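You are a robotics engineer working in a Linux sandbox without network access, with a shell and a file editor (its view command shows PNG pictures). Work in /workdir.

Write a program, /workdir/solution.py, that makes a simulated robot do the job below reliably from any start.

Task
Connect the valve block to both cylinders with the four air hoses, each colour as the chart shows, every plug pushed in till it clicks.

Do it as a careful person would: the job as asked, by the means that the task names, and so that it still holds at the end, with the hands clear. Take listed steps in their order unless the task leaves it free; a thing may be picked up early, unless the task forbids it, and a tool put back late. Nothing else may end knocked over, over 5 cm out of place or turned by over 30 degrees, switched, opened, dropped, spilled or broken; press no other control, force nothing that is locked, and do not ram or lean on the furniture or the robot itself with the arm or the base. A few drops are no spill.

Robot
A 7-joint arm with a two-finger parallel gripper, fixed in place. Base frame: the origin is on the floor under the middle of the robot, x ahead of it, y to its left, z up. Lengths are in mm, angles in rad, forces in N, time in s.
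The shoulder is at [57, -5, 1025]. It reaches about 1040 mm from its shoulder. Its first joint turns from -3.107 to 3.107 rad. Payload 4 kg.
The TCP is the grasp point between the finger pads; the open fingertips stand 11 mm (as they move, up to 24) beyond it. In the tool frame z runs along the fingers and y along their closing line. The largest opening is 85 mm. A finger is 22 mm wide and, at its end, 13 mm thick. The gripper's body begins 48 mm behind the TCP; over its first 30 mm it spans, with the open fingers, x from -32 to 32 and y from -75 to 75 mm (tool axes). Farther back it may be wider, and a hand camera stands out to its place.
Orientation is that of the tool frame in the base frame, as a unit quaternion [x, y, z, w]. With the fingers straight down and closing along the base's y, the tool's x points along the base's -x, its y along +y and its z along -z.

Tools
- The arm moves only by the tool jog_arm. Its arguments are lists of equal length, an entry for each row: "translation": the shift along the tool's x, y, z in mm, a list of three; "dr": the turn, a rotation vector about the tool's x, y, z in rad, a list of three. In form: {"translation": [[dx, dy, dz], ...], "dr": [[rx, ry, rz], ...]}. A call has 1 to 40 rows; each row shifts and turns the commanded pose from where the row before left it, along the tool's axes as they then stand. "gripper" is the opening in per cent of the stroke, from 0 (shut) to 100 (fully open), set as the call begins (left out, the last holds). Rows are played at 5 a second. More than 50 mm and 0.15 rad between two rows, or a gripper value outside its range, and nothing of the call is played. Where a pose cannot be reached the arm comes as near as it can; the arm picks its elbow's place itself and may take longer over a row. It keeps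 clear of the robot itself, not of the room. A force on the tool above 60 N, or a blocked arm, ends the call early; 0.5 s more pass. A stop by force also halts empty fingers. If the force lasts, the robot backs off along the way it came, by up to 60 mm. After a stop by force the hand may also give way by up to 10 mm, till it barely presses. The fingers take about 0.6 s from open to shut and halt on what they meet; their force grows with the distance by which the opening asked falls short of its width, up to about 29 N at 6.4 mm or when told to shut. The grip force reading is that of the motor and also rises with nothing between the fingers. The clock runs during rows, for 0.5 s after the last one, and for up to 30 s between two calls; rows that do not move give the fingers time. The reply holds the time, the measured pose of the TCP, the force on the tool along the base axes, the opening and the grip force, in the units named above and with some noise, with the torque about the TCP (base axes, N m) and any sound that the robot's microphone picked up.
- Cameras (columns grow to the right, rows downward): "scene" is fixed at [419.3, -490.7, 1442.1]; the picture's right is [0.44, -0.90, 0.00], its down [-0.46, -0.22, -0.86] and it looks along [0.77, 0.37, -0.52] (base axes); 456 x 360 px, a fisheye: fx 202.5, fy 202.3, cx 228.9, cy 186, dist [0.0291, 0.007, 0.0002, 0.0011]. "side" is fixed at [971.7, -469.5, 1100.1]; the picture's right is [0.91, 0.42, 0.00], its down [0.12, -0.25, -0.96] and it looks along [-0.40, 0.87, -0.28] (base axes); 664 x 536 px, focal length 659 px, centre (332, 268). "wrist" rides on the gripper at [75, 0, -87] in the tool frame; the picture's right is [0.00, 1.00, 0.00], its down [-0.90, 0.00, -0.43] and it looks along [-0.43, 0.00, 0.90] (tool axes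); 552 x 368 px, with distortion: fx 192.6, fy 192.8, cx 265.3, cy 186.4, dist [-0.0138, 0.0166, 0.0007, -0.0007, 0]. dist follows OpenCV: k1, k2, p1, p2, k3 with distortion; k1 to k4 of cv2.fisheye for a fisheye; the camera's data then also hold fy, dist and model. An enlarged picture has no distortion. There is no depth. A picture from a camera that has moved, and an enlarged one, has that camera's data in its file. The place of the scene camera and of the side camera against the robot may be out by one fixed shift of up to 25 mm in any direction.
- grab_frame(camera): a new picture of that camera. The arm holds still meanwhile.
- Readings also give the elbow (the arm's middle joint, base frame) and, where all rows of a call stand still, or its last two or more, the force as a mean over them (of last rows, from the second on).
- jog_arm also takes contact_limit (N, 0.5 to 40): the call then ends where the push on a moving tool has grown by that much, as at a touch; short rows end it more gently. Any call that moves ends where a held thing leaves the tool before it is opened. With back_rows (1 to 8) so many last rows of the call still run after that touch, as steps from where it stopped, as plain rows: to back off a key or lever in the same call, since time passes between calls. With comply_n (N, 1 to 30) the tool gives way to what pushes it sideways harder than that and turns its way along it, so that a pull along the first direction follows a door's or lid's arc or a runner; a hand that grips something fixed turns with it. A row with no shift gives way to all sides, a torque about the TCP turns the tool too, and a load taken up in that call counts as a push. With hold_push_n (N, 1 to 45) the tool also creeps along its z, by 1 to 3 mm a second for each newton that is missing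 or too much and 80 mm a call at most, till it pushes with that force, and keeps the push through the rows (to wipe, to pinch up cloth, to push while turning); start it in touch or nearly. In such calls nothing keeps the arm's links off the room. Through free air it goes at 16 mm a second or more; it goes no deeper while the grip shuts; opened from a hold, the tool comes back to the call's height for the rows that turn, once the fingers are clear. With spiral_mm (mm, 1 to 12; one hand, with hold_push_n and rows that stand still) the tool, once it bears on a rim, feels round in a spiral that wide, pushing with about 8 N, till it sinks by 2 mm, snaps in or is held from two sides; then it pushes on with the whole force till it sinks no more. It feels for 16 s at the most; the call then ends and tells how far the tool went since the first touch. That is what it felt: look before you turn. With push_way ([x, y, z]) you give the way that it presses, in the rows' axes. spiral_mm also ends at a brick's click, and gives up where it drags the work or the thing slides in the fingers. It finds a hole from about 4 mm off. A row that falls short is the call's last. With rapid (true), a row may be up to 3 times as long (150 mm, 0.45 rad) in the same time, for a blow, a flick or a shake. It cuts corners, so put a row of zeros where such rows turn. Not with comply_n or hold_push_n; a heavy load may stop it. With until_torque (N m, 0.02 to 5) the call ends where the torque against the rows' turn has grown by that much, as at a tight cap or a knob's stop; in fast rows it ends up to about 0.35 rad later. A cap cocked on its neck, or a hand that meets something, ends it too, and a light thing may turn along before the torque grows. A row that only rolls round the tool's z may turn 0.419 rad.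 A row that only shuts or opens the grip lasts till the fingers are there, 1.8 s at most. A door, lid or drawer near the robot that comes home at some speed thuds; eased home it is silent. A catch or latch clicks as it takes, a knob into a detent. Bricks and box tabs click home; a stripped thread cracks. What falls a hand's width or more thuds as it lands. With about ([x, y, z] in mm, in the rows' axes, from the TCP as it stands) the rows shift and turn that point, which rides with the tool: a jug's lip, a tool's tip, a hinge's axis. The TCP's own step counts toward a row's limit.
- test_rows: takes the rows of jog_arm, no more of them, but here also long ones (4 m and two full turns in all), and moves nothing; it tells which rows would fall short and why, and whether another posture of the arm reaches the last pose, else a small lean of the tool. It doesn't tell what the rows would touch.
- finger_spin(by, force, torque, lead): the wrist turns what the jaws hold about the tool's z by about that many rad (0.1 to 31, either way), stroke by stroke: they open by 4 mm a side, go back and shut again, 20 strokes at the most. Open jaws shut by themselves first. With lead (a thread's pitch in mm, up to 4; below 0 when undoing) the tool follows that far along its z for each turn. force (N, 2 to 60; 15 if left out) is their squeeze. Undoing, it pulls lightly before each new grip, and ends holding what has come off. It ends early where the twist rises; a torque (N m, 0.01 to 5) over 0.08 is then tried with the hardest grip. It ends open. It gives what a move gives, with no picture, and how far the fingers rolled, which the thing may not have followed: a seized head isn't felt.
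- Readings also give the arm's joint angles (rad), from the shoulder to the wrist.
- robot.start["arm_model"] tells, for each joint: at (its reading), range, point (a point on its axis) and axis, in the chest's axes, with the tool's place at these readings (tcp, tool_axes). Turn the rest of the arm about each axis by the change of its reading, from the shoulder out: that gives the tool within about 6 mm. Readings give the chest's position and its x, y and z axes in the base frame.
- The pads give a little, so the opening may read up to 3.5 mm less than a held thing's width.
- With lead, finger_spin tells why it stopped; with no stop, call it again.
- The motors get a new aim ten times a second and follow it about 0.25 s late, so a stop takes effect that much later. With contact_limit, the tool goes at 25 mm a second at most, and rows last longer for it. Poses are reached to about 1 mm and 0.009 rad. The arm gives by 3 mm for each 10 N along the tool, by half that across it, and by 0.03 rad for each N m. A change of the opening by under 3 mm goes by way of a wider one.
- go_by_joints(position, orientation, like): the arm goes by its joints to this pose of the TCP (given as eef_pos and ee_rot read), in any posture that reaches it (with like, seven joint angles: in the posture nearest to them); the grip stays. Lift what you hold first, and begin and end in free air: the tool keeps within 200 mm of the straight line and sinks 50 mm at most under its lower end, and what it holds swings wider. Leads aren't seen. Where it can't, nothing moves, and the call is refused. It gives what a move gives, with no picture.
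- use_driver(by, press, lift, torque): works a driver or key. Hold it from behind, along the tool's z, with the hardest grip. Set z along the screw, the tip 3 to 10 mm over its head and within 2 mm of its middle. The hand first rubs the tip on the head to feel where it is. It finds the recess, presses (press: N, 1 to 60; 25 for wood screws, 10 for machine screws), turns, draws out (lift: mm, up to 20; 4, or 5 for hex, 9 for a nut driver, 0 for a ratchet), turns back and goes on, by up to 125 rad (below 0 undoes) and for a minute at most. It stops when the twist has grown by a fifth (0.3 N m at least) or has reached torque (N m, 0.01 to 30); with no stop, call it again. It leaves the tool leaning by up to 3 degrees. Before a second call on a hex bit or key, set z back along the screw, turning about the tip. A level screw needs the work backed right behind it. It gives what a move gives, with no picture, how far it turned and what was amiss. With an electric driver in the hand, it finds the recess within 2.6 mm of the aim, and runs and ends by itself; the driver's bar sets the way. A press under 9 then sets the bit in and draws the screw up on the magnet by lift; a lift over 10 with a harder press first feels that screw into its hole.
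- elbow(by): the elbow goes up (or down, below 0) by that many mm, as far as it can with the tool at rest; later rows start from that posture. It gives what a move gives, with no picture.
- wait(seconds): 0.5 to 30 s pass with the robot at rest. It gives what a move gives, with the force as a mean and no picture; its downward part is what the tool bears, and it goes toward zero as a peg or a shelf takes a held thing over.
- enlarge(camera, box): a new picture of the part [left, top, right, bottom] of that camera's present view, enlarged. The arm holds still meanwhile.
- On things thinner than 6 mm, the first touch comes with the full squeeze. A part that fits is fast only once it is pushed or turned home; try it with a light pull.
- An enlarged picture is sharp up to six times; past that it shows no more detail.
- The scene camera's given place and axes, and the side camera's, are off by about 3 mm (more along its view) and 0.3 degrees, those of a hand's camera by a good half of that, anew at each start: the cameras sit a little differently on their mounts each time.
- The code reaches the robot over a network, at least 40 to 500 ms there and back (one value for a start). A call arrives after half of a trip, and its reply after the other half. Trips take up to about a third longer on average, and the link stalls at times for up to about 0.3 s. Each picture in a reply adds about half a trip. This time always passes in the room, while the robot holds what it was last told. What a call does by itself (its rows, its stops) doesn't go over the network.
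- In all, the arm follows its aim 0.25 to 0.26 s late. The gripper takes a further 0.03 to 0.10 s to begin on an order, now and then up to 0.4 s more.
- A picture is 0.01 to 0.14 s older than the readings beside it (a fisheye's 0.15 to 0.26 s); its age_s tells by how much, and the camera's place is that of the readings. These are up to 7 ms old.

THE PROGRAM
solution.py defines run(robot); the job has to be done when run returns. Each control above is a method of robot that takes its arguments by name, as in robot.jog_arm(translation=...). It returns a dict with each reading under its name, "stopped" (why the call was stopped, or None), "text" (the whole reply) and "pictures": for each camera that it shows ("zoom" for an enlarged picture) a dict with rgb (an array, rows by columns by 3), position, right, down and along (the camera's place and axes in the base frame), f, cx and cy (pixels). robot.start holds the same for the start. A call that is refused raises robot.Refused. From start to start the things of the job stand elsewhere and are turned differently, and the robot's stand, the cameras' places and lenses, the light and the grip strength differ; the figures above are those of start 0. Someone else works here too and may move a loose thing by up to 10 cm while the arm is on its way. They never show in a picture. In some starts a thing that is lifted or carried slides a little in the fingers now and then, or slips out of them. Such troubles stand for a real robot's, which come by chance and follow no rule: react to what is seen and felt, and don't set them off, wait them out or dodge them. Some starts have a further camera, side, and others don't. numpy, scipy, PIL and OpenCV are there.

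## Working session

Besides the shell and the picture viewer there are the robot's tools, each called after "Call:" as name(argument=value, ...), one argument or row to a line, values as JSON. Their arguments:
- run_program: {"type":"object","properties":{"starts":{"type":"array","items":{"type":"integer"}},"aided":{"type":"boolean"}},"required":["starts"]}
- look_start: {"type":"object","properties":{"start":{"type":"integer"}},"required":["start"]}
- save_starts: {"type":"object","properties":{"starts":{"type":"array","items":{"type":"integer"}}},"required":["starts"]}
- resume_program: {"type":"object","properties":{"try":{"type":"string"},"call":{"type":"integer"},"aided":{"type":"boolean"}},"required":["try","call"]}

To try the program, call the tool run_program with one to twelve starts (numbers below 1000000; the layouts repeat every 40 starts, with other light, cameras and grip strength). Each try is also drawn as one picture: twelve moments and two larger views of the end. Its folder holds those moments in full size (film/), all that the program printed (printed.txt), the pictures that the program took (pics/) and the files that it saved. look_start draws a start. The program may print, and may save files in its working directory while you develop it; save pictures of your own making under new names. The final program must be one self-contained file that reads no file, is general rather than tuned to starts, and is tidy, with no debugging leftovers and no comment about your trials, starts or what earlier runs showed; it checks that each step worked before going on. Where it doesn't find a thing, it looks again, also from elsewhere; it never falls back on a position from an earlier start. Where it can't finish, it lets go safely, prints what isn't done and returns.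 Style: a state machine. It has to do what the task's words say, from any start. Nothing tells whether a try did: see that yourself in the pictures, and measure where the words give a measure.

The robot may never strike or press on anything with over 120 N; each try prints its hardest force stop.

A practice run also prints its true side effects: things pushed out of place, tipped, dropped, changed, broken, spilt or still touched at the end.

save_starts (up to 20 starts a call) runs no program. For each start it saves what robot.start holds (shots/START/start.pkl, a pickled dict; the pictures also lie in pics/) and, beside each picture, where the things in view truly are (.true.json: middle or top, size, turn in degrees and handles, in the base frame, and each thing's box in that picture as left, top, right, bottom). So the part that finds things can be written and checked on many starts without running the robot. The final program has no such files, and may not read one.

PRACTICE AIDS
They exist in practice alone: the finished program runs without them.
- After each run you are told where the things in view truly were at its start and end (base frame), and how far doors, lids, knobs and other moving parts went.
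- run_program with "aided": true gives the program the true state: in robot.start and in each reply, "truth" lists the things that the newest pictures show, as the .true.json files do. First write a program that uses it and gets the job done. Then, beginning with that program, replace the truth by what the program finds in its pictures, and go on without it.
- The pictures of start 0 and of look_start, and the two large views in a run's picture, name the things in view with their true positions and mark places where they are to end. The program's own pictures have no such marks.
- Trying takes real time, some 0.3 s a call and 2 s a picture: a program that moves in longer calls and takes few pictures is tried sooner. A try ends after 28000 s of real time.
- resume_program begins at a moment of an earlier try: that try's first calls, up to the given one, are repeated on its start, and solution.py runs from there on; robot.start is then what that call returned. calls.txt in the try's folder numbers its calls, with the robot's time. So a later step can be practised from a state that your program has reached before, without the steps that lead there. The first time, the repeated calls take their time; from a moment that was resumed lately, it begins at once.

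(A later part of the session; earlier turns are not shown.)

View /workdir/tmp/a.png

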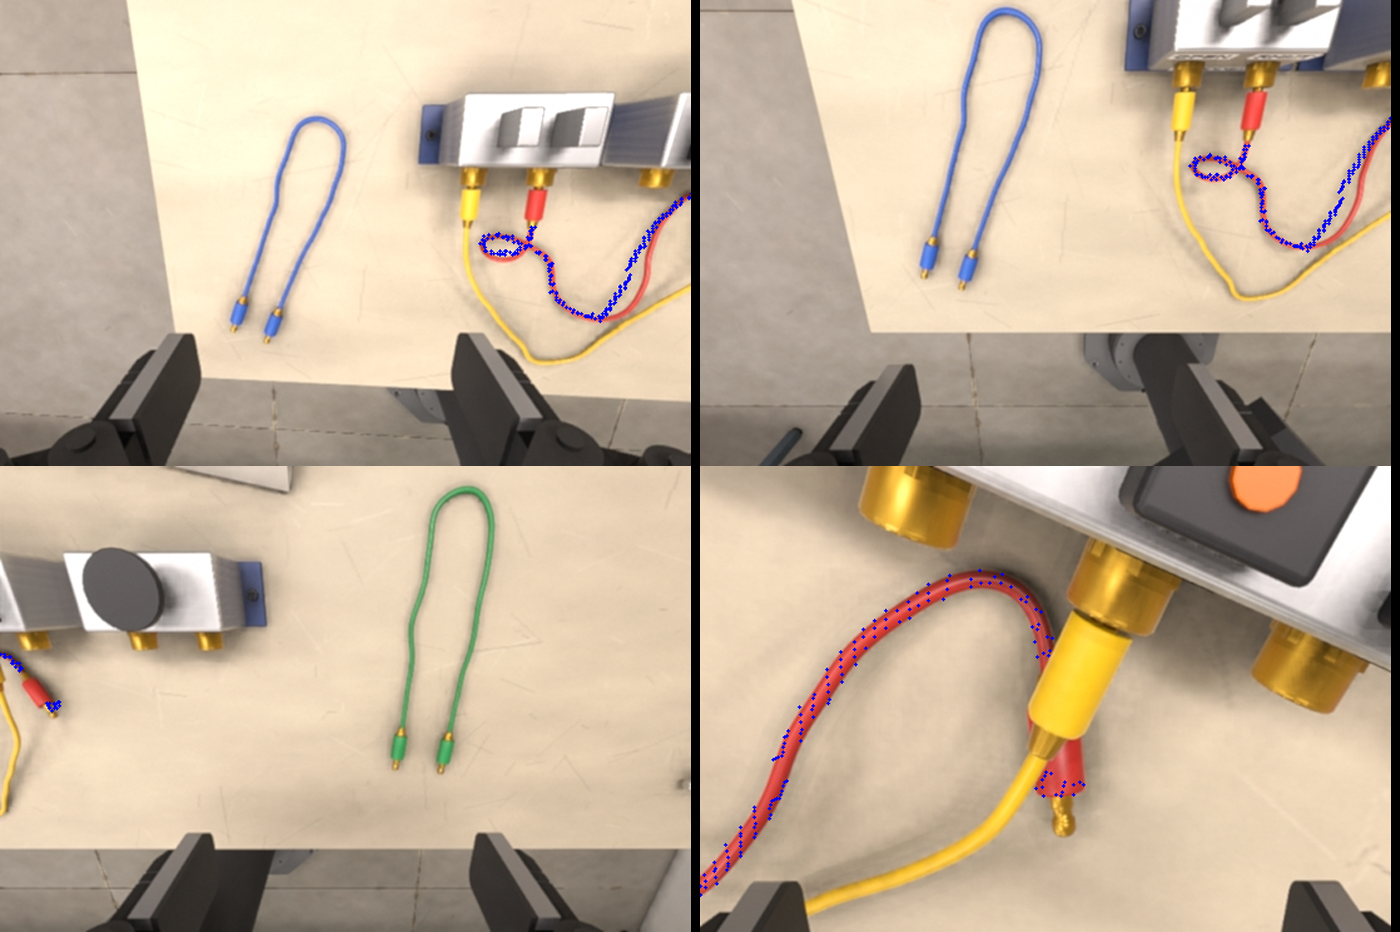

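```bash
cd /workdir && ls && cat build.sh && wc -l src/*.py && cat src/a_head.py
```

```text
aft.py
arm0.py
build.sh
chk_rail.py
clk.py
clk2.py
colstat.py
dbg30.py
devlib.py
ed.py
exp.py
exp2.py
kin0.py
land.py
lib0.py
ls.py
mkres.py
pics
pp.sh
ps.sh
pst.py
pv.py
res.py
res_edge.py
runs
sheet.py
shots
show.py
solution.py
src
src_024
src_028
start0
t1.py
t10.py
t2.py
t3.py
t4.py
t5.py
t6.py
t7.py
t8.py
t9.py
t_fit.py
t_rail.py
t_rail2.py
tmp
tri.py
zreal.py
#!/bin/bash
# build.sh [extra file]: dev build of solution.py
cd /workdir; cat src/[a-z]_*.py src/dev.py $1 > solution.py; python3 -c "import ast;ast.parse(open('solution.py').read())"
  237 src/a_head.py
  216 src/b_plug.py
  247 src/c_arm.py
  208 src/d_plan.py
   33 src/dev.py
  556 src/e_job.py
 1497 total
"""Connect a valve block to two air cylinders with four coloured hoses, as a chart shows.

Everything is found with the hand camera. Lengths are in mm, angles in rad, forces in N.
The three blocks stand in a row, the rail. Rail coordinates are (u, w, h): u into the
ports, w to the left along the row, h above the table.
"""
import copy
import enum
import itertools
from collections import Counter
from dataclasses import dataclass, field

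import cv2
import numpy as np
from scipy import ndimage
from scipy.optimize import least_squares
from scipy.spatial import cKDTree
from scipy.spatial.transform import Rotation

UP = np.array([0.0, 0.0, 1.0])
COLOURS = ("yellow", "red", "green", "blue")

# The arm and its hand.
FINGERS_DOWN = Rotation.from_quat([0, 1, 0, 0])
FULL_GAP = 85.0
REACH_MARGIN, BEND_MARGIN = 14.0, 0.27
# How far the wrist can roll: by its last joint alone, and low over the table, where the elbow helps.
JOINT_ROLL, ROLL_LIMIT = 2.8, np.pi + 0.8

# The rail: ports from left to right, as they also stand on the chart.
PORT_NAMES = ("GRIPPER OPEN", "GRIPPER SHUT", "VALVE 1", "VALVE 2", "VALVE 3", "VALVE 4",
              "STAGE UP", "STAGE DOWN")
PORT_W = np.array([218.0, 162.0, 69.0, 23.0, -23.0, -69.0, -162.0, -218.0])
PORT_H, BORE_RADIUS = 40.5, 4.2
BUTTON_U, BUTTON_H, BUTTON_PITCH = 31.0, 101.5, 46.0
# Its solid parts as boxes (lowest corner, highest corner): blocks, what stands on them, base plates, ports.
RAIL_BOXES = np.array([[[17, -97, 0], [67, 97, 77]], [[17, 140, 0], [67, 240, 77]], [[17, -240, 0], [67, -140, 77]],
                       [[21, -85, 77], [62, 85, 104]], [[31, 160, 77], [53, 220, 116]], [[16, -214, 77], [64, -166, 107]],
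                       [[9, -260, 0], [75, 260, 7]]]
                      + [[[0, w - 10.5, PORT_H - 10.5], [17, w + 10.5, PORT_H + 10.5]] for w in PORT_W])


def wrap(angle):
    return (angle + np.pi) % (2 * np.pi) - np.pi


def unit(v):
    return v / np.linalg.norm(v, axis=-1, keepdims=True)


def level(heading):
    return np.array([np.cos(heading), np.sin(heading), 0.0])


def heading_of(v):
    return float(np.arctan2(v[1], v[0]))


# ---------------------------------------------------------------- pictures

class Picture:
    """A picture with its camera model."""

    def __init__(self, data):
        self.rgb = data["rgb"]
        self.origin = np.array(data["position"], float)
        self.axes = Rotation.from_matrix(np.column_stack([data["right"], data["down"], data["along"]])).as_matrix()
        self.matrix = np.array([[data["f"], 0, data["cx"]], [0, data.get("fy", data["f"]), data["cy"]], [0, 0, 1.0]])
        self.dist = np.array(data.get("dist", np.zeros(5)), float)
        self.size = np.array(self.rgb.shape[1::-1])

    def placed(self, origin, axes):
        other = copy.copy(self)
        other.origin, other.axes = origin, axes
        return other

    def corrected(self, correction):
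        """The picture with its camera shifted and turned along its own axes."""
        return self.placed(self.origin + self.axes @ correction[:3], self.axes @ cv2.Rodrigues(correction[3:])[0])

    def rays(self, pixels):
        pixels = np.asarray(pixels, float).reshape(-1, 1, 2)
        flat = cv2.undistortPointsIter(pixels, self.matrix, self.dist, None, None, (3, 20, 1e-6)).reshape(-1, 2)
        return unit(np.column_stack([flat, np.ones(len(flat))]) @ self.axes.T)

    def on_plane(self, pixels, z):
        rays = self.rays(pixels)
        return self.origin + rays * ((z - self.origin[2]) / rays[:, 2:])

    def project(self, points):
        local = (np.asarray(points, float) - self.origin) @ self.axes
        depth = np.maximum(local[..., 2], 1e-3)
        x, y = np.clip(local[..., 0] / depth, -3, 3), np.clip(local[..., 1] / depth, -3, 3)
        k1, k2, p1, p2, k3 = self.dist
        r2 = x * x + y * y
        scale = 1 + r2 * (k1 + r2 * (k2 + r2 * k3))
        bent = np.stack([x * scale + 2 * p1 * x * y + p2 * (r2 + 2 * x * x),
                         y * scale + 2 * p2 * x * y + p1 * (r2 + 2 * y * y)], axis=-1)
        return bent * np.diag(self.matrix)[:2] + self.matrix[:2, 2]

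    def holds(self, pixels, margin=0):
        return np.all((pixels >= margin) & (pixels <= self.size - 1 - margin), axis=-1)


def table_colour(rgb):
    """The colour of the largest light area, which is the table top."""
    pixels = rgb[::3, ::3].reshape(-1, 3).astype(float)
    bright = pixels.sum(1)
    light = pixels[bright >= np.percentile(bright, 60)]
    warmth = (light[:, 0] - light[:, 2]) / light.sum(1)
    low, high = np.percentile(warmth, [45, 90])
    return np.median(light[(warmth >= low) & (warmth <= high)], axis=0)


def colour_scores(rgb, table):
    """For each hose colour a picture that is 0 on the table and about 1 on that colour."""
    r, g, b = np.moveaxis(rgb.astype(np.float32) / table.astype(np.float32), -1, 0)
    top = np.maximum(np.maximum(r, g), b) + 0.08
    return {"red": (r - g - 2 * np.maximum(g - b - 0.03, 0)) / top / 0.53,
            "green": (g - r - 2 * np.maximum(b - 0.85 * g, 0)) / top / 0.5,
            "blue": (b - np.maximum(r, g)) / top / 0.45,
            "yellow": (g - b - 2 * np.maximum(g - r, 0)) / top / 0.5}


def blobs(mask, weight=None):
    """Middles (column, row) and areas of the patches of a mask."""
    labels, count = ndimage.label(mask, np.ones((3, 3)))
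    if not count:
        return np.zeros((0, 2)), np.zeros(0)
    index = np.arange(1, count + 1)
    middles = ndimage.center_of_mass(mask if weight is None else weight, labels, index)
    return np.array(middles)[:, ::-1], ndimage.sum(mask, labels, index)


def corners(box):
    return np.array(list(itertools.product(*np.transpose(box))), float)


class Rail:
    """The frame of the row of blocks."""

    def __init__(self, origin, heading):
        self.origin, self.heading = np.array(origin, float), heading
        self.axes = Rotation.from_rotvec(heading * UP).as_matrix()
        self.table = self.origin[2]
        self.ports = self.world(np.column_stack([np.zeros(8), PORT_W, np.full(8, PORT_H)]))

    def world(self, points):
        return np.asarray(points, float) @ self.axes.T + self.origin

    def local(self, points):
        return (np.asarray(points, float) - self.origin) @ self.axes

    def silhouette(self, picture, boxes):
        """The part of a picture that these boxes cover."""
        mask = np.zeros(picture.rgb.shape[:2], np.uint8)
        for box in boxes:
            pieces = np.linspace(box[0, 1], box[1, 1], int((box[1, 1] - box[0, 1]) / 60) + 2)
            for w0, w1 in zip(pieces, pieces[1:]):
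                points = self.world(corners([[box[0, 0], w0, box[0, 2]], [box[1, 0], w1, box[1, 2]]]))
                if np.all(unit(points - picture.origin) @ picture.axes[:, 2] > 0.35):
                    cv2.fillConvexPoly(mask, cv2.convexHull(picture.project(points).round().astype(np.int32)), 1)
        return mask > 0


def find_rail(picture):
    """The rail, from four orange buttons on dark coils with brass ports below; None if they don't show."""
    table = table_colour(picture.rgb)
    r, g, b = np.moveaxis(picture.rgb / table, -1, 0)
    orange = (r - g) * (b > 0.5 * g) * (ndimage.median_filter(g, size=13) < 0.55)
    spots, areas = blobs(orange > 0.13, orange)
    rays = picture.rays(spots[np.argsort(-areas)[:40]]) if len(spots) >= 4 else np.zeros((0, 3))
    rays = rays[rays[:, 2] < -0.25]
    flat = rays[:, :2] / -rays[:, 2:]
    brass = ndimage.maximum_filter(colour_scores(picture.rgb, table)["yellow"], size=5) > 0.5
    best, most = None, 3
    for first, last in itertools.combinations(flat, 2):
        drop = 3 * BUTTON_PITCH / np.linalg.norm(last - first)
        row = first + np.outer([1 / 3, 2 / 3], last - first)
        if not 100 < drop < 550 or drop * np.linalg.norm(row[:, None] - flat, axis=2).min(1).max() > 3:
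            continue
        middle = picture.origin + drop * np.append((first + last) / 2, -1)
        heading = heading_of(last - first) + np.pi / 2
        heading = wrap(heading + np.pi * (level(heading) @ middle < 0))
        rail = Rail(middle - BUTTON_U * level(heading) - BUTTON_H * UP, heading)
        pixels = picture.project(rail.ports + 6 * level(heading))
        count = sum(brass[int(v), int(u)] for u, v in pixels[picture.holds(pixels)])
        if count > most:
            best, most = rail, count
    return best


def find_bores(picture, table, rail, search=12.0):
    """The middles of the ports' bores in a picture, by port index: dark discs in brass rings."""
    brass = np.clip(colour_scores(picture.rgb, table)["yellow"], 0, 0.7)
    pitch, size = 0.25, 7.5
    radius = np.hypot(*np.meshgrid(*[np.arange(-size, size + pitch, pitch)] * 2))
    template = np.clip(radius - BORE_RADIUS, -0.6, 0.6).astype(np.float32)
    steps = np.arange(-search - size, search + size + pitch, pitch)
    face = np.stack([np.zeros((len(steps),) * 2), *np.meshgrid(steps, steps)], axis=-1) @ rail.axes.T
    found = {}
    for index, port in enumerate(rail.ports):
        if not picture.holds(picture.project(port), 15):
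            continue
        pixels = picture.project(port + face).astype(np.float32)
        patch = cv2.remap(brass, pixels, None, cv2.INTER_LINEAR)
        contrast = cv2.matchTemplate(patch, template, cv2.TM_CCOEFF) / template.size / template.var()
        match = cv2.matchTemplate(patch, template, cv2.TM_CCOEFF_NORMED) * (contrast > 0.2)
        if match[1:-1, 1:-1].max() == match.max() > 0.8:
            peak = np.array(ndimage.center_of_mass(np.maximum(match - match.max() + 0.05, 0)))
            h, w = peak * pitch - search
            found[index] = picture.project(port + rail.axes @ [0, w, h])
            trace('bore', index, float(match.max()), float(contrast.flat[match.argmax()]), w, h)  #DEV
    return found


def fit_rail(rail, sightings):
    """The rail and the camera's mounting error, from (picture, bores) pairs taken from different sides."""
    def model(x):
        return Rail(rail.origin + x[:3], rail.heading + x[3])

    def misses(x):
        ports, result = model(x).ports, []
        for picture, bores in sightings:
            for port, pixel in bores.items():
                scale = np.linalg.norm(ports[port] - picture.origin) / picture.matrix[0, 0]
                result.append(scale * (picture.corrected(x[4:]).project(ports[port]) - pixel))
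        return np.ravel(result)

    def costs(x):
        miss = misses(x)
        return np.append(miss / (1 + (miss / 0.4) ** 2) ** 0.4, 0.15 * x[4:] / scale[4:])

    scale = np.array([2, 2, 2, 0.004, 2, 2, 2, 0.004, 0.004, 0.004])
    rough = least_squares(lambda x: misses(np.append(x, np.zeros(6))), np.zeros(4), loss="soft_l1", x_scale=scale[:4]).x
    x = least_squares(costs, np.append(rough, np.zeros(6)), x_scale=scale).x
    return model(x), x[4:], float(np.median(np.abs(misses(x))))
```

```bash
cd /workdir && cat src/b_plug.py
```

```text
# ---------------------------------------------------------------- plugs

# A plug's axis points to its nipple and starts at the grasp point in the coloured sleeve.
# Each part is given as (place along the axis, radius) pairs.
NIPPLE = ((18.0, 3.45), (30.5, 3.45), (31.8, 2.15))
SLEEVE = ((-7.2, 6.7), (-6.6, 7.3), (17.4, 7.3), (18.0, 6.7))
TAIL = ((-15.2, 3.5), (-7.2, 5.0))
STUB = ((-25.0, 3.6), (-14.2, 3.0))
PLUG_RADIUS, SLEEVE_FRONT, PLUG_TIP, PLUG_END = 7.5, 18.0, 32.0, -16.0


@dataclass
class Plug:
    colour: str
    place: np.ndarray
    axis: np.ndarray
    misfit: float = 0.0
    hidden: bool = False

    def at(self, along):
        return self.place + along * self.axis


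def patch(along, across):
    return np.array(list(itertools.product(along, across)), float)


def spot_plugs(picture, scores, colour, z):
    """Plugs of a colour that lie at about height z: a thick sleeve, a bare nipple ahead, a hose behind."""
    own, brass = np.clip(scores[colour], 0, 1), np.clip(scores["yellow"] / 0.8, 0, 1)
    either = np.maximum(own, brass)
    depth = ndimage.distance_transform_edt(ndimage.median_filter(own, 3) > 0.4)
    pixels = np.argwhere(depth >= 2)[:, ::-1]
    if not len(pixels):
        return []
    places = picture.on_plane(pixels, z)
    scale = (places - picture.origin) @ picture.axes[:, 2] / picture.matrix[0, 0]
    places = places[(depth[pixels[:, 1], pixels[:, 0]] * scale > 4.5) & (scale > 0) & (scale < 3)]
    places = places[np.unique(np.round(places[:, :2] / 2), axis=0, return_index=True)[1]][:1500]
    headings = np.linspace(-np.pi, np.pi, 48, endpoint=False)
    axes = np.array([level(heading) for heading in headings])
    sides = unit(np.cross(axes, (places - picture.origin)[:, None]))

    def mean(image, points):
        spots = places[:, None, None] + points[:, :1] * axes[:, None] + points[:, 1:] * sides[:, :, None]
        columns, rows = np.moveaxis(picture.project(spots), -1, 0)
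        return ndimage.map_coordinates(image, [rows, columns], order=1)

    sleeve = mean(own, patch((-6, -1, 4, 9, 14), (-5, 0, 5))).mean(2)
    beside = mean(own, patch((-4, 4, 12), (-11, 11))).mean(2)
    shoulders = mean(own, patch((-15, 24, 29), (-7.5, 7.5))).mean(2)
    nipple = mean(brass, patch((23, 26, 29), (0,))).mean(2)
    beyond = mean(either, patch((39, 44), (-5, -2.5, 0, 2.5, 5))).mean(2)
    hose = mean(either, patch((-13, -19, -25), (-4, -2, 0, 2, 4))).reshape(len(places), len(axes), 3, 5).max(3).mean(2)
    tinted = mean(own, patch((23, 26, 29), (0,))).mean(2) * (colour != "yellow")
    misfit = 1.7 - sleeve + 0.5 * (beside + shoulders + beyond + tinted) - 0.4 * nipple - 0.3 * hose
    plugs = []
    while misfit.size and misfit.min() < 0.62:
        k, turn = np.unravel_index(misfit.argmin(), misfit.shape)
        plugs.append(Plug(colour, places[k], axes[turn], float(misfit.min())))
        offsets = places[:, None] + 4.5 * axes - plugs[-1].at(4.5)
        along = np.clip(offsets @ axes[turn], -10, 10)
        misfit[np.linalg.norm(offsets - along[..., None] * axes[turn], axis=2) < 11] = np.inf
    return plugs


def frame_of(axis):
    side = unit(np.cross(UP, axis))
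    return np.column_stack([axis, side, np.cross(axis, side)])


def plug_outline(picture, place, frame):
    """A plug's outline in the picture: its points in the plug's frame, their normals, and which are the sleeve's."""
    angles = np.linspace(0, 2 * np.pi, 40, endpoint=False)
    hulls = []
    for part in (SLEEVE, NIPPLE, TAIL, STUB):
        points = np.array([[s, r * np.cos(a), r * np.sin(a)] for s, r in part for a in angles])
        pixels = picture.project(place + points @ frame.T).astype(np.float32)
        order = cv2.convexHull(pixels, returnPoints=False).ravel()
        hulls.append((points[order], pixels[order]))
    outline = []
    for k, (points, _) in enumerate(hulls[:3]):
        closed = np.vstack([points, points[:1]])
        walked = np.append(0, np.cumsum(np.linalg.norm(np.diff(closed, axis=0), axis=1)))
        steps = np.arange(0, walked[-1], (1.0, 0.5, 0.8)[k])
        even = np.column_stack([np.interp(steps, walked, closed[:, i]) for i in range(3)])
        pixels = picture.project(place + even @ frame.T)
        tangents = unit(np.roll(pixels, -1, axis=0) - np.roll(pixels, 1, axis=0))
        for point, pixel, (dx, dy) in zip(even, pixels, tangents):
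            if all(cv2.pointPolygonTest(hull, tuple(pixel), True) < -1.5 for j, (_, hull) in enumerate(hulls) if j != k):
                outline.append([*point, dy, -dx, k == 0])
    outline = np.array(outline)
    return outline[:, :3], outline[:, 3:5], outline[:, 5] > 0


def sample(image, pixels):
    return cv2.remap(image, pixels.astype(np.float32), None, cv2.INTER_LINEAR)


def sharpest_edges(picture, pixels, normals, span):
    """Where the colour changes fastest within a span along each normal, and how much that is to be trusted."""
    offsets = np.arange(-span, span + 0.01, 0.25)
    colours = sample(cv2.GaussianBlur(picture.rgb.astype(np.float32), (0, 0), 0.9),
                     pixels[:, None] + offsets[:, None] * normals[:, None])
    change = np.linalg.norm(np.gradient(colours, 0.25, axis=1), axis=2)
    peak = np.maximum(change - 0.7 * change.max(1, keepdims=True), 1e-9)
    inner = (change.argmax(1) > 0) & (change.argmax(1) < len(offsets) - 1)
    return pixels + (peak @ offsets / peak.sum(1))[:, None] * normals, inner * np.clip(change.max(1) / 15, 0, 1)


def fit_plug(picture, scores, guess, doubt):
    """Fit a plug's outline to the picture: a random search for the best contrast, then onto the edges.

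    doubt is how far the guess may be off: along, sideways, upward, in heading and in slope.
    """
    start, doubt = frame_of(guess.axis), np.array(doubt)
    scale = (guess.place - picture.origin) @ picture.axes[:, 2] / picture.matrix[0, 0]
    own, brass = (np.clip((scores[colour] - 0.25) / 0.45, 0, 1) for colour in (guess.colour, "yellow"))

    def pose(x):
        return guess.place + x[..., :3] @ start.T, start @ Rotation.from_euler("ZY", x[..., 3:]).as_matrix()

    def pixels(x):
        place, frame = pose(x)
        return picture.project(place[..., None, :] + outline @ np.swapaxes(frame, -1, -2))

    def contrast(trials, reach):
        spots, across = pixels(trials), reach / scale * normals
        blurred = (cv2.GaussianBlur(image, (0, 0), 0.5 * reach / scale) for image in (own, brass))
        return np.where(sleeve, *(sample(image, spots - across) - sample(image, spots + across) for image in blurred))

    random, results = np.random.default_rng(0), []
    for width, coarse in ((0.3, 1.0), (0.7, 1.8), (1.0, 3.0)):
        x, spread = np.zeros(5), np.diag(width * doubt) ** 2
        for reach in np.maximum(np.linspace(coarse, 0.4, 10), 0.8):
            outline, normals, sleeve = plug_outline(picture, *pose(x))
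            trials = random.multivariate_normal(x, spread, 400)
            cost = 0.003 * np.sum((trials / doubt) ** 2, axis=1) - contrast(trials, reach).mean(1)
            best = trials[np.argsort(cost)[:30]]
            x, spread = best.mean(0), 2 * np.cov(best.T)
        results.append((cost.min() + 0.005 * np.sum((x / doubt) ** 2), x))
    x = min(results, key=lambda result: result[0])[1]
    for span in (0.9, 0.6):
        outline, normals, sleeve = plug_outline(picture, *pose(x))
        edges, trust = sharpest_edges(picture, pixels(x), normals, max(span / scale, 2))
        trust *= np.clip(contrast(x[None], 1.2)[0] / 0.6, 0, 1)
        x = least_squares(lambda y: np.append(scale * trust * np.sum((pixels(y) - edges) * normals, axis=1), 0.5 * y / doubt),
                          x, loss="cauchy", f_scale=0.25, x_scale=doubt, max_nfev=25).x
    place, frame = pose(x)
    return Plug(guess.colour, place, frame[:, 0], float(1 - contrast(x[None], 1.2).mean()))


def plug_in_port(picture, scores, rail, port, colour):
    """The plug of this colour that sticks in a port, from where its sleeve begins; None if there is none."""
    along, across = np.arange(-56, 0, 0.5), np.arange(-10, 10.1, 0.5)
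    spots = rail.ports[port] + patch(along, across) @ rail.axes[:, :2].T
    widths = 0.5 * np.sum(sample(scores[colour], picture.project(spots).reshape(len(along), -1, 2)) > 0.45, axis=1)
    thick = np.clip((widths - 10.5) / 3, 0, 1)
    first = max(range(12, 76), key=lambda k: thick[k:k + 12].mean() - thick[k - 12:k].mean() + thick[k:k + 36].mean())
    if widths[first:first + 36].mean() < 8:
        return None
    return Plug(colour, rail.ports[port] + (along[first] - SLEEVE[0][0]) * rail.axes[:, 0], rail.axes[:, 0])


# ---------------------------------------------------------------- the chart and the hoses

def locate_chart(picture, scores):
    """The direction in which all four colours show close together."""
    near = [ndimage.gaussian_filter((score > 0.55).astype(float), 14) for score in scores.values()]
    return picture.rays(np.unravel_index(np.argmax(np.min(near, axis=0)), near[0].shape)[::-1])[0]


def read_wiring(picture, rail):
    """The two ports of each colour, from the chart's row of eight coloured dots; None if it doesn't show."""
    middle = picture.rgb[90:-90, 140:-140].reshape(-1, 3)
    scores = colour_scores(picture.rgb, np.median(middle[middle.sum(1) >= np.median(middle.sum(1))], axis=0))
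    dots = []
    for index, colour in enumerate(COLOURS):
        depth = ndimage.gaussian_filter(ndimage.distance_transform_edt(scores[colour] > 0.45), 0.8)
        peaks = np.argwhere((depth == ndimage.maximum_filter(depth, 11)) & (depth > 2))
        peaks = peaks[np.argsort(-depth[tuple(peaks.T)])]
        peaks = [p for k, p in enumerate(peaks) if not k or np.linalg.norm(peaks[:k] - p, axis=1).min() > 8]
        dots += [(column, row, depth[row, column], index) for row, column in peaks[:7]]
    dots = np.reshape(dots, (-1, 4))
    best, least = None, np.inf
    for first, last in itertools.combinations(dots, 2):
        length = np.linalg.norm(last[:2] - first[:2])
        if length < 100:
            continue
        way = (last[:2] - first[:2]) / length
        along, off = ((dots[:, :2] - first[:2]) @ [[way[0], -way[1]], [way[1], way[0]]]).T
        inside = (np.abs(off) < 0.012 * length) & (along > -1) & (along < length + 1)
        row, gaps = dots[inside], np.diff(np.sort(along[inside]))
        if sorted(row[:, 3]) == [0, 0, 1, 1, 2, 2, 3, 3] and gaps.max() < 3 * gaps.min() and off[inside].std() < least:
            best, least = row, off[inside].std()
    if best is None:
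        return None
    rays = picture.rays(best[:, :2]) @ rail.axes
    order = best[np.argsort(-np.arctan2(rays[:, 1], rays[:, 0])), 3]
    wiring = {colour: tuple(np.flatnonzero(order == index).tolist()) for index, colour in enumerate(COLOURS)}
    return wiring if all(sum("VALVE" in PORT_NAMES[port] for port in ports) == 1 for ports in wiring.values()) else None


def cuts(picture, scores, under, over, z):
    """At how many places one hose is cut in two by another that lies across it."""
    width = 4.5 * picture.matrix[0, 0] / np.linalg.norm(picture.on_plane(picture.size / 2, z) - picture.origin)
    own = ((scores[under] > 0.5) & (scores[under] > scores[over])).astype(np.uint8)
    for plug in spot_plugs(picture, scores, under, z + PLUG_RADIUS):
        cv2.line(own, *picture.project([plug.at(0), plug.at(-20)]).astype(int).tolist(), 1, int(2 * width))
    labels, _ = ndimage.label(own, np.ones((3, 3)))
    labels[np.bincount(labels.ravel())[labels] < width ** 2] = 0
    size = 2 * int(width) + 1
    highest = ndimage.maximum_filter(labels, size)
    lowest = ndimage.minimum_filter(np.where(labels, labels, labels.max() + 1), size)
    return ndimage.label((lowest < highest) & (scores[over] > 0.6))[1]
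```

```bash
cd /workdir && cat src/c_arm.py
```

```text
# ---------------------------------------------------------------- the arm

@dataclass
class Pose:
    """A pose of the hand: fingers down, camera behind the TCP as seen along the heading.

    The heading is not wrapped, so that it tells which way the wrist has to turn.
    lean is a level rotation vector that tips the whole hand.
    """
    place: np.ndarray
    heading: float
    lean: np.ndarray = field(default_factory=lambda: np.zeros(3))

    @property
    def rotation(self):
        return Rotation.from_rotvec(self.lean) * Rotation.from_rotvec(self.heading * UP) * FINGERS_DOWN

    def shifted(self, by):
        return Pose(self.place + by, self.heading, self.lean)

    def at_height(self, z):
        return self.shifted((z - self.place[2]) * UP)

    def toward(self, other, part):
        return Pose(*(a + part * (b - a) for a, b in ((self.place, other.place), (self.heading, other.heading),
                                                      (self.lean, other.lean))))


def lean_toward(heading, angle):
    """The lean that makes the fingers point that far toward a heading."""
    return angle * np.cross(level(heading), UP)


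def hand_points(gap):
    """Points on the outside of the fingers, the gripper's body and the camera, in the tool frame."""
    half = gap / 2
    rings = [(-11, 11, half + 13, 23), (-11, 11, half + 13, 8), (-12, 12, half + 15, -10), (-18, 18, half + 32, -25),
             (-20, 20, min(half + 50, 75), -40), (-32, 32, 72, -48), (-38, 38, 72, -78), (-45, 60, 45, -100),
             (55, 93, 22, -72), (55, 97, 22, -105)]
    return np.array([[x, y, z] for x0, x1, y1, z in rings
                     for x in np.linspace(x0, x1, 2 + int((x1 - x0) / 15))
                     for y in np.linspace(-y1, y1, 2 + int(y1 / 7))])


def clearance(points, boxes):
    """The least distance of any of the points from the boxes; below zero inside."""
    outside = np.maximum(boxes[:, 0] - points[:, None], points[:, None] - boxes[:, 1])
    return float(np.min(np.linalg.norm(np.maximum(outside, 0), axis=2) + np.minimum(outside.max(2), 0)))


class Kinematics:
    """The arm's joints, to choose a posture with the elbow up and the wrist free to turn."""

    def __init__(self, start):
        model = start["arm_model"]
        chest, origin = np.array(start["chest axes"]), np.array(start["chest position"])
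        self.zero, self.limit = np.array(model["at"]), np.array(model["range"])[:, 1]
        self.points, self.axes = np.array(model["point"]) @ chest + origin, unit(np.array(model["axis"]) @ chest)
        self.tcp, self.tool = np.array(model["tcp"]) @ chest + origin, (np.array(model["tool_axes"]) @ chest).T
        self.shoulder = np.append(self.points[0, :2], self.points[1, 2])
        self.hand_length = np.linalg.norm(self.tcp - self.points[5])
        self.upper_arm, self.forearm = (np.linalg.norm(self.points[i] - self.points[i + 2]) for i in (1, 3))
        self.folded = abs(self.upper_arm + self.forearm * np.exp(1j * self.limit[3]))

    def forward(self, joints):
        turn, shift, points, axes = np.eye(3), np.zeros(3), [], []
        for point, axis, angle in zip(self.points, self.axes, joints - self.zero):
            points.append(turn @ point + shift)
            axes.append(turn @ axis)
            step = cv2.Rodrigues(axis * angle)[0]
            turn, shift = turn @ step, shift + turn @ (point - step @ point)
        return turn @ self.tcp + shift, turn @ self.tool, np.array(points), np.array(axes)

    def azimuth(self, place):
        return heading_of(place - self.shoulder)

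    def roll(self, pose):
        """The angle of the last joint with the elbow straight up."""
        return pose.heading + np.pi - self.azimuth(pose.place)

    def posture(self, pose):
        joints = np.array([self.azimuth(pose.place), 0.7, 0, 1.6, 0, 0.85, self.roll(pose)])
        goal = pose.rotation.as_matrix()
        for _ in range(60):
            tcp, tool, points, axes = self.forward(joints)
            error = np.append((pose.place - tcp) / 300, cv2.Rodrigues(goal @ tool.T)[0])
            jacobian = np.vstack([np.cross(axes, tcp - points).T / 300, axes.T])
            inverse = jacobian.T @ np.linalg.inv(jacobian @ jacobian.T + 1e-4 * np.eye(6))
            wish = -np.sign(joints) * np.maximum(np.abs(joints) - self.limit + 0.5, 0) * [1, 1, 1, 0, 1, 1, 1]
            wish[2] -= 0.15 * joints[2]
            step = inverse @ (error - jacobian @ wish) + wish
            joints += step * min(1, 0.4 / max(np.abs(step).max(), 1e-9))
        return joints

    def wrist(self, pose):
        return pose.place - self.hand_length * pose.rotation.apply(UP) - self.shoulder

    def stretch(self, pose):
        """How far the wrist would be beyond its reach."""
        return np.linalg.norm(self.wrist(pose)) - self.upper_arm - self.forearm + REACH_MARGIN

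    def cramp(self, pose):
        """How far the wrist would be too near to the shoulder."""
        return self.folded + REACH_MARGIN - np.linalg.norm(self.wrist(pose))

    def bend(self, pose):
        """The angle between the forearm and the hand, with the elbow up."""
        wrist = self.wrist(pose)
        distance = np.linalg.norm(wrist)
        cosine = (self.forearm ** 2 + distance ** 2 - self.upper_arm ** 2) / (2 * self.forearm * distance)
        slope = np.arcsin(wrist[2] / distance) - np.arccos(np.clip(cosine, -1, 1))
        return np.arccos((np.cos(slope) * level(heading_of(wrist)) + np.sin(slope) * UP) @ pose.rotation.apply(UP))

    def within_reach(self, pose):
        """The pose, leaned outward or inward as far as is needed to reach it."""
        for angle in np.arange(0, 0.7, 0.02) * (-1 if self.cramp(pose) > 0 else 1):
            leaned = Pose(pose.place, pose.heading, pose.lean + lean_toward(self.azimuth(pose.place), angle))
            if max(self.stretch(leaned), self.cramp(leaned), self.bend(leaned) - self.limit[5] + BEND_MARGIN) <= 0:
                break
        return leaned


class Arm:
    """Moves the hand through poses, keeps track of the commanded one and takes pictures."""

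    def __init__(self, robot):
        self.robot, self.reply = robot, robot.start
        self.kinematics = Kinematics(robot.start)
        self.adopt_reading()
        self.wide = Picture(robot.start["pictures"]["wrist"])
        self.camera_place, self.camera_axes = (self.wide.origin - self.tcp) @ self.tool, self.tool.T @ self.wide.axes
        self.correction = np.zeros(6)

    @property
    def tcp(self):
        return np.array(self.reply["eef_pos"])

    @property
    def tool(self):
        return Rotation.from_quat(self.reply["ee_rot"]).as_matrix()

    @property
    def gap(self):
        return self.reply["finger_gap"]

    @property
    def force(self):
        return np.array(self.reply.get("mean force", self.reply["force"]))

    @property
    def clicked(self):
        return "snap" in str(self.reply.get("heard"))

    def adopt_reading(self):
        """Take the measured pose as the commanded one, with the heading that the wrist stands at."""
        turn = Rotation.from_quat(self.reply["ee_rot"]) * FINGERS_DOWN.inv()
        z = turn.apply(UP)
        lean = np.cross(UP, z) / np.sinc(np.arccos(np.clip(z[2], -1, 1)) / np.pi)
        heading = (Rotation.from_rotvec(lean).inv() * turn).as_rotvec()[2]
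        near = self.reply["joint angles"][6] - np.pi + self.kinematics.azimuth(self.tcp)
        self.pose = Pose(self.tcp, near + wrap(heading - near), lean)

    def nearest_turn(self, pose, roll=0.0):
        """The same pose with the whole turn of the wrist that is nearest to a roll."""
        off = self.kinematics.roll(pose) - roll
        return Pose(pose.place, pose.heading + wrap(off) - off, pose.lean)

    def move(self, *poses, step=45.0, turn=0.14, rest=0, **options):
        """Go through the poses in straight lines; tells whether the last one was reached."""
        path = [self.pose]
        for pose in poses:
            last = path[-1]
            angle = abs(pose.heading - last.heading) + np.linalg.norm(pose.lean - last.lean)
            count = int(np.ceil(max(np.linalg.norm(pose.place - last.place) / step, angle / turn, 1)))
            path += [last.toward(pose, (i + 1) / count) for i in range(count)]
        path += [path[-1]] * rest
        for first in range(0, len(path) - 1, 40):
            part = path[first:first + 41]
            back = [pose.rotation.inv() for pose in part]
            self.reply = self.robot.jog_arm(
                translation=[r.apply(b.place - a.place).tolist() for r, a, b in zip(back, part, part[1:])],
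                dr=[(a * b.inv()).as_rotvec().tolist() for a, b in zip(back, back[1:])], **options)
            self.pose = part[-1]
            trace("move", self.pose, options, self.reply)  #DEV
            if self.reply["stopped"] or "out of reach" in self.reply["text"]:
                self.adopt_reading()
                return False
            if np.linalg.norm(self.tcp - self.pose.place) > 12:
                self.adopt_reading()
        return True

    def settle(self, pose, tolerance=0.5):
        """Go to a pose and make up for what the hand falls short of it."""
        aim = pose
        for _ in range(4):
            if not self.move(aim, rest=2):
                return False
            miss = pose.place - self.tcp
            if np.linalg.norm(miss) < tolerance:
                break
            aim = aim.shifted(miss)
        return True

    def bear(self, way, force, pivot=None):
        """Bear on something with a force, rocking the hand to and fro about a pivot in the tool frame if one is given."""
        pitches = [0.0] * 8 if pivot is None else [0.0] * 5 + [-0.02] * 5 + [0.02] * 5
        options = {} if pivot is None else {"about": pivot.tolist()}
        self.reply = self.robot.jog_arm(translation=[[0, 0, 0]] * len(pitches), dr=[[0, pitch, 0] for pitch in pitches],
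                                        hold_push_n=force, push_way=(way @ self.tool).tolist(), **options)
        trace("move", self.pose, dict(hold_push_n=force), self.reply)  #DEV
        self.adopt_reading()

    def grip(self, gap):
        self.move(self.pose, rest=2, gripper=100 * min(gap / FULL_GAP, 1))

    def jump(self, pose):
        """Go to a pose in free air, in a good posture."""
        try:
            self.reply = self.robot.go_by_joints(position=pose.place.tolist(), orientation=pose.rotation.as_quat().tolist(),
                                                 like=self.kinematics.posture(pose).tolist())
        except self.robot.Refused as why:
            trace("refused", pose, str(why))  #DEV
            return self.move(pose)
        trace("jump", pose, {}, self.reply)  #DEV
        self.adopt_reading()
        if self.reply["stopped"]:
            return False
        self.pose = Pose(pose.place, self.pose.heading + wrap(pose.heading - self.pose.heading), pose.lean)
        return True

    def look(self, name=None):
        reply = self.robot.grab_frame(camera="wrist")
        picture = Picture(reply["pictures"]["wrist"]).corrected(self.correction)
        keep(name, picture, self, reply)  #DEV
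        return picture

    def zoom(self, point, times, name=None):
        """An enlarged picture around a point."""
        view = self.wide.placed(self.tcp + self.tool @ self.camera_place, self.tool @ self.camera_axes)
        half = view.size / times / 2
        middle = np.clip(view.project(point), half, view.size - half)
        box = np.round(np.append(middle - half, middle + half)).astype(int).tolist()
        reply = self.robot.enlarge(camera="wrist", box=box)
        picture = Picture(reply["pictures"]["zoom"]).corrected(self.correction)
        keep(name, picture, self, reply)  #DEV
        return picture
```

```bash
cd /workdir && cat src/d_plan.py
```

```text
# ---------------------------------------------------------------- planning

HOLD_DEPTH, HOSE_WIDTH = 17.0, 4.5
# A plug is taken with its tip this much down in the fingers, since the hose's weight turns it up.
PITCH = 0.1
FINGER_THICKNESS, FINGER_WIDTH = 13.0, 22.0
CHART_BOX = np.array([[150, -400, 0], [500, 400, 280]])
# The strip of table in front of the rail on which plugs are put down, and the table's edge.
LANE_U, LANE_W, EDGE_U = (-160.0, -50.0), 470.0, -220.0
# A hose's far plug is let down near LAY_U; it is then dragged to that part of its distance from the port.
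LAY_U, DRAGGED_TO = -105.0, 0.6


@dataclass
class Grasp:
    """A way to take a plug. Only a direct one, on the sleeve with the camera behind it, lets it be plugged in."""
    pose: Pose
    gap: float
    width: float
    direct: bool
    cost: float


class Bench:
    """What is known about the table: the rail, the seated plugs, and where loose hoses were last seen."""

    def __init__(self, rail, kinematics):
        self.rail, self.kinematics = rail, kinematics
        self.seated = {}
        self.points = {colour: np.zeros((0, 3)) for colour in COLOURS}
        self.plugs = {colour: [] for colour in COLOURS}

    def obstacles(self):
        plugs = [[[-36, PORT_W[port] - 8, PORT_H - 8], [0, PORT_W[port] + 8, PORT_H + 8]] for port in self.seated]
        return np.concatenate([RAIL_BOXES, np.reshape(plugs, (-1, 2, 3))])

    def room(self, pose, gap):
        """The distance between the hand and the nearest fixed thing."""
        points = self.rail.local(pose.place + pose.rotation.apply(hand_points(gap)))
        return clearance(points, np.concatenate([self.obstacles(), [CHART_BOX]]))

    def loose_scores(self, picture, table):
        free = ~self.rail.silhouette(picture, self.obstacles())
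        return {colour: score * free for colour, score in colour_scores(picture.rgb, table).items()}

    def update(self, picture, scores):
        """Replace what is known about the part of the table that the picture shows above the fingers."""
        rail = self.rail

        def shown(points, margin):
            u, w, _ = rail.local(points).T
            return picture.holds(picture.project(points), margin) & (u > EDGE_U - 50) & (u < 150) & (np.abs(w) < 640)

        for colour in COLOURS:
            pixels = np.argwhere(ndimage.median_filter(scores[colour], 3) > 0.5)[:, ::-1]
            points = picture.on_plane(pixels, rail.table + HOSE_WIDTH) if len(pixels) else np.zeros((0, 3))
            points = np.unique(np.round(points[shown(points, 0)]), axis=0)
            self.points[colour] = np.vstack([self.points[colour][~shown(self.points[colour], 0)], points])
            fresh = [plug for plug in spot_plugs(picture, scores, colour, rail.table + PLUG_RADIUS) if shown(plug.place, 10)]
            old = [plug for plug in self.plugs[colour] if not shown(plug.place, 10)
                   and all(np.linalg.norm(plug.place - other.place) > 15 for other in fresh)]
            self.plugs[colour] = sorted(fresh + old, key=lambda plug: plug.misfit)

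    def forget(self, colour):
        self.points[colour], self.plugs[colour] = np.zeros((0, 3)), []

    def touching(self, one, other):
        """The places where two hoses come close."""
        if not len(self.points[one]) or not len(self.points[other]):
            return np.zeros((0, 3))
        return self.points[one][cKDTree(self.points[other]).query(self.points[one])[0] < 4]

    def clutter(self, plug):
        """Points of all that lies near a plug, but for the plug itself, and which of them are on other plugs."""
        points = np.vstack(list(self.points.values()))
        points = points[np.linalg.norm(points - plug.place, axis=1) < 260]
        points = points[~covered(points, plug, 2.5)]
        thick = np.zeros(len(points), bool)
        for other in itertools.chain(*self.plugs.values()):
            if np.linalg.norm(other.place - plug.place) > 10:
                thick |= covered(points, other, 1.0)
        return points, thick

    def follow(self, colour, place, way):
        """Places along a hose, each with its direction there, from a place onward and across short gaps."""
        own, steps = self.points[colour], []
        place = np.append(place[:2], self.rail.table + HOSE_WIDTH)
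        while len(steps) < 70:
            patches = (own[np.linalg.norm(own - place - reach * way, axis=1) < 3 + reach / 3] for reach in (7, 14, 21, 28))
            ahead = next((patch.mean(0) for patch in patches if len(patch) >= 6), None)
            if ahead is None:
                break
            own = own[np.linalg.norm(own - place, axis=1) > 6]
            way, place = unit((way + unit(ahead - place)) * [1, 1, 0]), ahead
            steps.append((place, way))
        return steps

    def course(self, colour, tether):
        """The visible course of a hose, from the port that holds it, if any."""
        own = self.points[colour]
        if not len(own):
            return []
        anchor = self.rail.world([-60, 0 if tether is None else PORT_W[tether], 0])
        first = own[np.linalg.norm(own - anchor, axis=1).argmin()]
        return max((self.follow(colour, first, level(self.rail.heading + turn)) for turn in (np.pi, 2, -2, 0)), key=len)

    def hidden_plug(self, colour, tether):
        """A plug that doesn't show, taken to be where its hose ends; None if the hose doesn't show either."""
        course = self.course(colour, tether)
        if len(course) < 8:
            return None
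        place, way = course[-1][0], unit(course[-1][0] - course[-6][0])
        return Plug(colour, place - 10 * way, way, hidden=True)

    def holds_on(self, plug):
        """Places at which to take a plug, as (place, heading, width, cost): sleeve, nipple, or the hose behind."""
        heading, holds = heading_of(plug.axis), []
        if not plug.hidden:
            holds += [(plug.at(along), heading, 2 * PLUG_RADIUS, 0.03 * abs(along)) for along in (0, 3, -3, -6)]
            holds.append((plug.at(PLUG_TIP), heading, 7.0, 1.0))
        first = 3 if plug.hidden else 1
        for k, (place, way) in enumerate(self.follow(plug.colour, plug.at(PLUG_END), -level(heading))[first:first + 22:2]):
            holds.append((place - HOSE_WIDTH / 2 * UP, heading_of(-way), HOSE_WIDTH, 1.15 + 0.1 * k))
        return holds

    def grasps(self, plug):
        """All ways to take a plug, the best first."""
        points, thick = self.clutter(plug)
        grasps = []
        for place, heading, width, cost in self.holds_on(plug):
            along, across, _ = ((points - place) @ frame_of(level(heading))).T
            beside = (np.abs(along) < FINGER_WIDTH / 2 + 1) & (np.abs(across) > width / 2 + 2)
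            plays, crowded = [], False
            for side in (1, -1):
                free, free_of_plugs = (np.min(side * across[beside & kind & (side * across > 0)], initial=99) - width / 2
                                       for kind in (True, thick))
                if free < FINGER_THICKNESS + 3:
                    cost += 2.0 if free_of_plugs > FINGER_THICKNESS + 3 else 6.0
                    crowded |= free < FINGER_THICKNESS - 2
                plays.append(np.clip((free - FINGER_THICKNESS) / 2, 2.0, 7.0))
            gap = width + sum(plays)
            middle = place + (plays[0] - plays[1]) / 2 * level(heading + np.pi / 2)
            for turn, pitch, extra in ((0, PITCH, 0), (0, -0.04, 0.15), (np.pi, 0, 0.1)):
                head_on = width == 2 * PLUG_RADIUS and not turn
                wish = lean_toward(heading, head_on * np.clip(np.arcsin(plug.axis[2]) + pitch, 0, 0.4))
                pose = self.kinematics.within_reach(Pose(middle + HOLD_DEPTH * UP, heading + turn, wish))
                forced = np.linalg.norm(pose.lean - wish)
                lowest = self.rail.table + PLUG_RADIUS + 8 * np.linalg.norm(pose.lean) + 4 * forced
                pose.place = np.append(middle[:2], max(middle[2], lowest) - 0.7 * (width < 2 * PLUG_RADIUS))
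                pose = pose.shifted(-HOLD_DEPTH * pose.rotation.apply(UP))
                direct, room = head_on and not crowded and forced < 0.03, self.room(pose, gap)
                if room > 1.5:
                    grasps.append(Grasp(pose, gap, width, direct, cost + extra + 0.6 * (not direct) + 2 * forced
                                        + 0.02 * (7 - min(plays)) + 0.15 * max(7 - room, 0)))
        return sorted(grasps, key=lambda grasp: grasp.cost)

    def distance_to_clutter(self, places, but=None):
        points = np.vstack([[[0, 0, 0]]] + [points for colour, points in self.points.items() if colour != but])
        return cKDTree(points[:, :2]).query(np.asarray(places)[..., :2])[0]

    def free_place(self, plug, hand, tether):
        """The hand's pose that puts a held plug down nearby, where it can be taken directly.

        tether is the port that holds the hose's other end, if any.
        """
        rail, points = self.rail, self.clutter(plug)[0]
        along, across, _ = ((points - plug.place) @ frame_of(plug.axis)).T
        tree = cKDTree(np.vstack([[0, 0], points[(along > 0) | (along < -90) | (np.abs(across) > 6)][:, :2]]))
        options = []
        for du, dw, turn in itertools.product(range(-140, 141, 20), range(-200, 201, 20), (0, 0.5, -0.5, 1, -1, 1.5, -1.5)):
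            place, heading = plug.place + rail.axes @ [du, dw, 0], heading_of(plug.axis) + turn
            u, w, _ = rail.local(place)
            if LANE_U[0] < u < LANE_U[1] + 50 * (abs(w) > 300) and abs(w) < LANE_W:
                near = tree.query([(place + s * level(heading))[:2] for s in (-10, 5, 25)])[0].min()
                slack = 370 - np.linalg.norm(place - rail.ports[tether]) if tether is not None else 0
                options.append((np.hypot(du, dw) / 60 + abs(turn) + max(32 - near, 0) / 3 + max(-slack, 0) / 10, place, turn))
        for _, place, turn in sorted(options, key=lambda option: option[0]):
            place[2] = rail.table + PLUG_RADIUS
            again = Pose(place + HOLD_DEPTH * UP, heading_of(plug.axis) + turn)
            spin = Rotation.from_rotvec(turn * UP)
            pose = Pose(place + spin.apply(hand.place - plug.place), hand.heading + turn, spin.apply(hand.lean))
            if (self.kinematics.stretch(again) < -25 and self.kinematics.stretch(pose) < 0
                    and abs(self.kinematics.roll(pose)) < ROLL_LIMIT
                    and self.room(again, 30) > 14 and self.room(pose, 30) > 4):
                return pose
        return None

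    def landing(self, colour, port, side, wiring):
        """Where the far plug is to touch down while the near one goes to a port, as (cost, place, where it ends up)."""
        loops = [PORT_W[list(ports)] for ports in wiring.values() if all(p in self.seated for p in ports)]
        strands = np.ravel([0.7 * loop + 0.3 * loop.mean() for loop in loops])
        options = []
        for off, distance in itertools.product((0, 20, -20), range(380, 259, -20)):
            first, last = PORT_W[port] + side * distance * np.array([1, DRAGGED_TO])
            place, end = self.rail.world([[LAY_U + off, first, PLUG_RADIUS], [LAY_U + off, last, PLUG_RADIUS]])
            cost = (380 - distance + abs(off)) / 200 + np.sum(np.maximum(80 - np.abs(strands - last), 0)) / 25
            cost += np.maximum(70 - self.distance_to_clutter([place, end], colour), 0) @ [0.02, 0.05]
            cost += max(abs(first) - LANE_W + 20, 0) / 10 + max(self.kinematics.stretch(Pose(end, 0)) + 60, 0) / 10
            options.append((cost, place, end))
        return min(options, key=lambda option: option[0])


def covered(points, plug, margin):
    """Which points of the table lie under a plug as seen from above."""
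    along, across, _ = ((points - plug.place) @ frame_of(level(heading_of(plug.axis)))).T
    radius = np.where((along > -9 - 2 * margin) & (along < SLEEVE_FRONT + 2 * margin), PLUG_RADIUS, 4.5)
    return (along > PLUG_END - margin) & (along < PLUG_TIP + 2 * margin) & (np.abs(across) < radius + margin)
```

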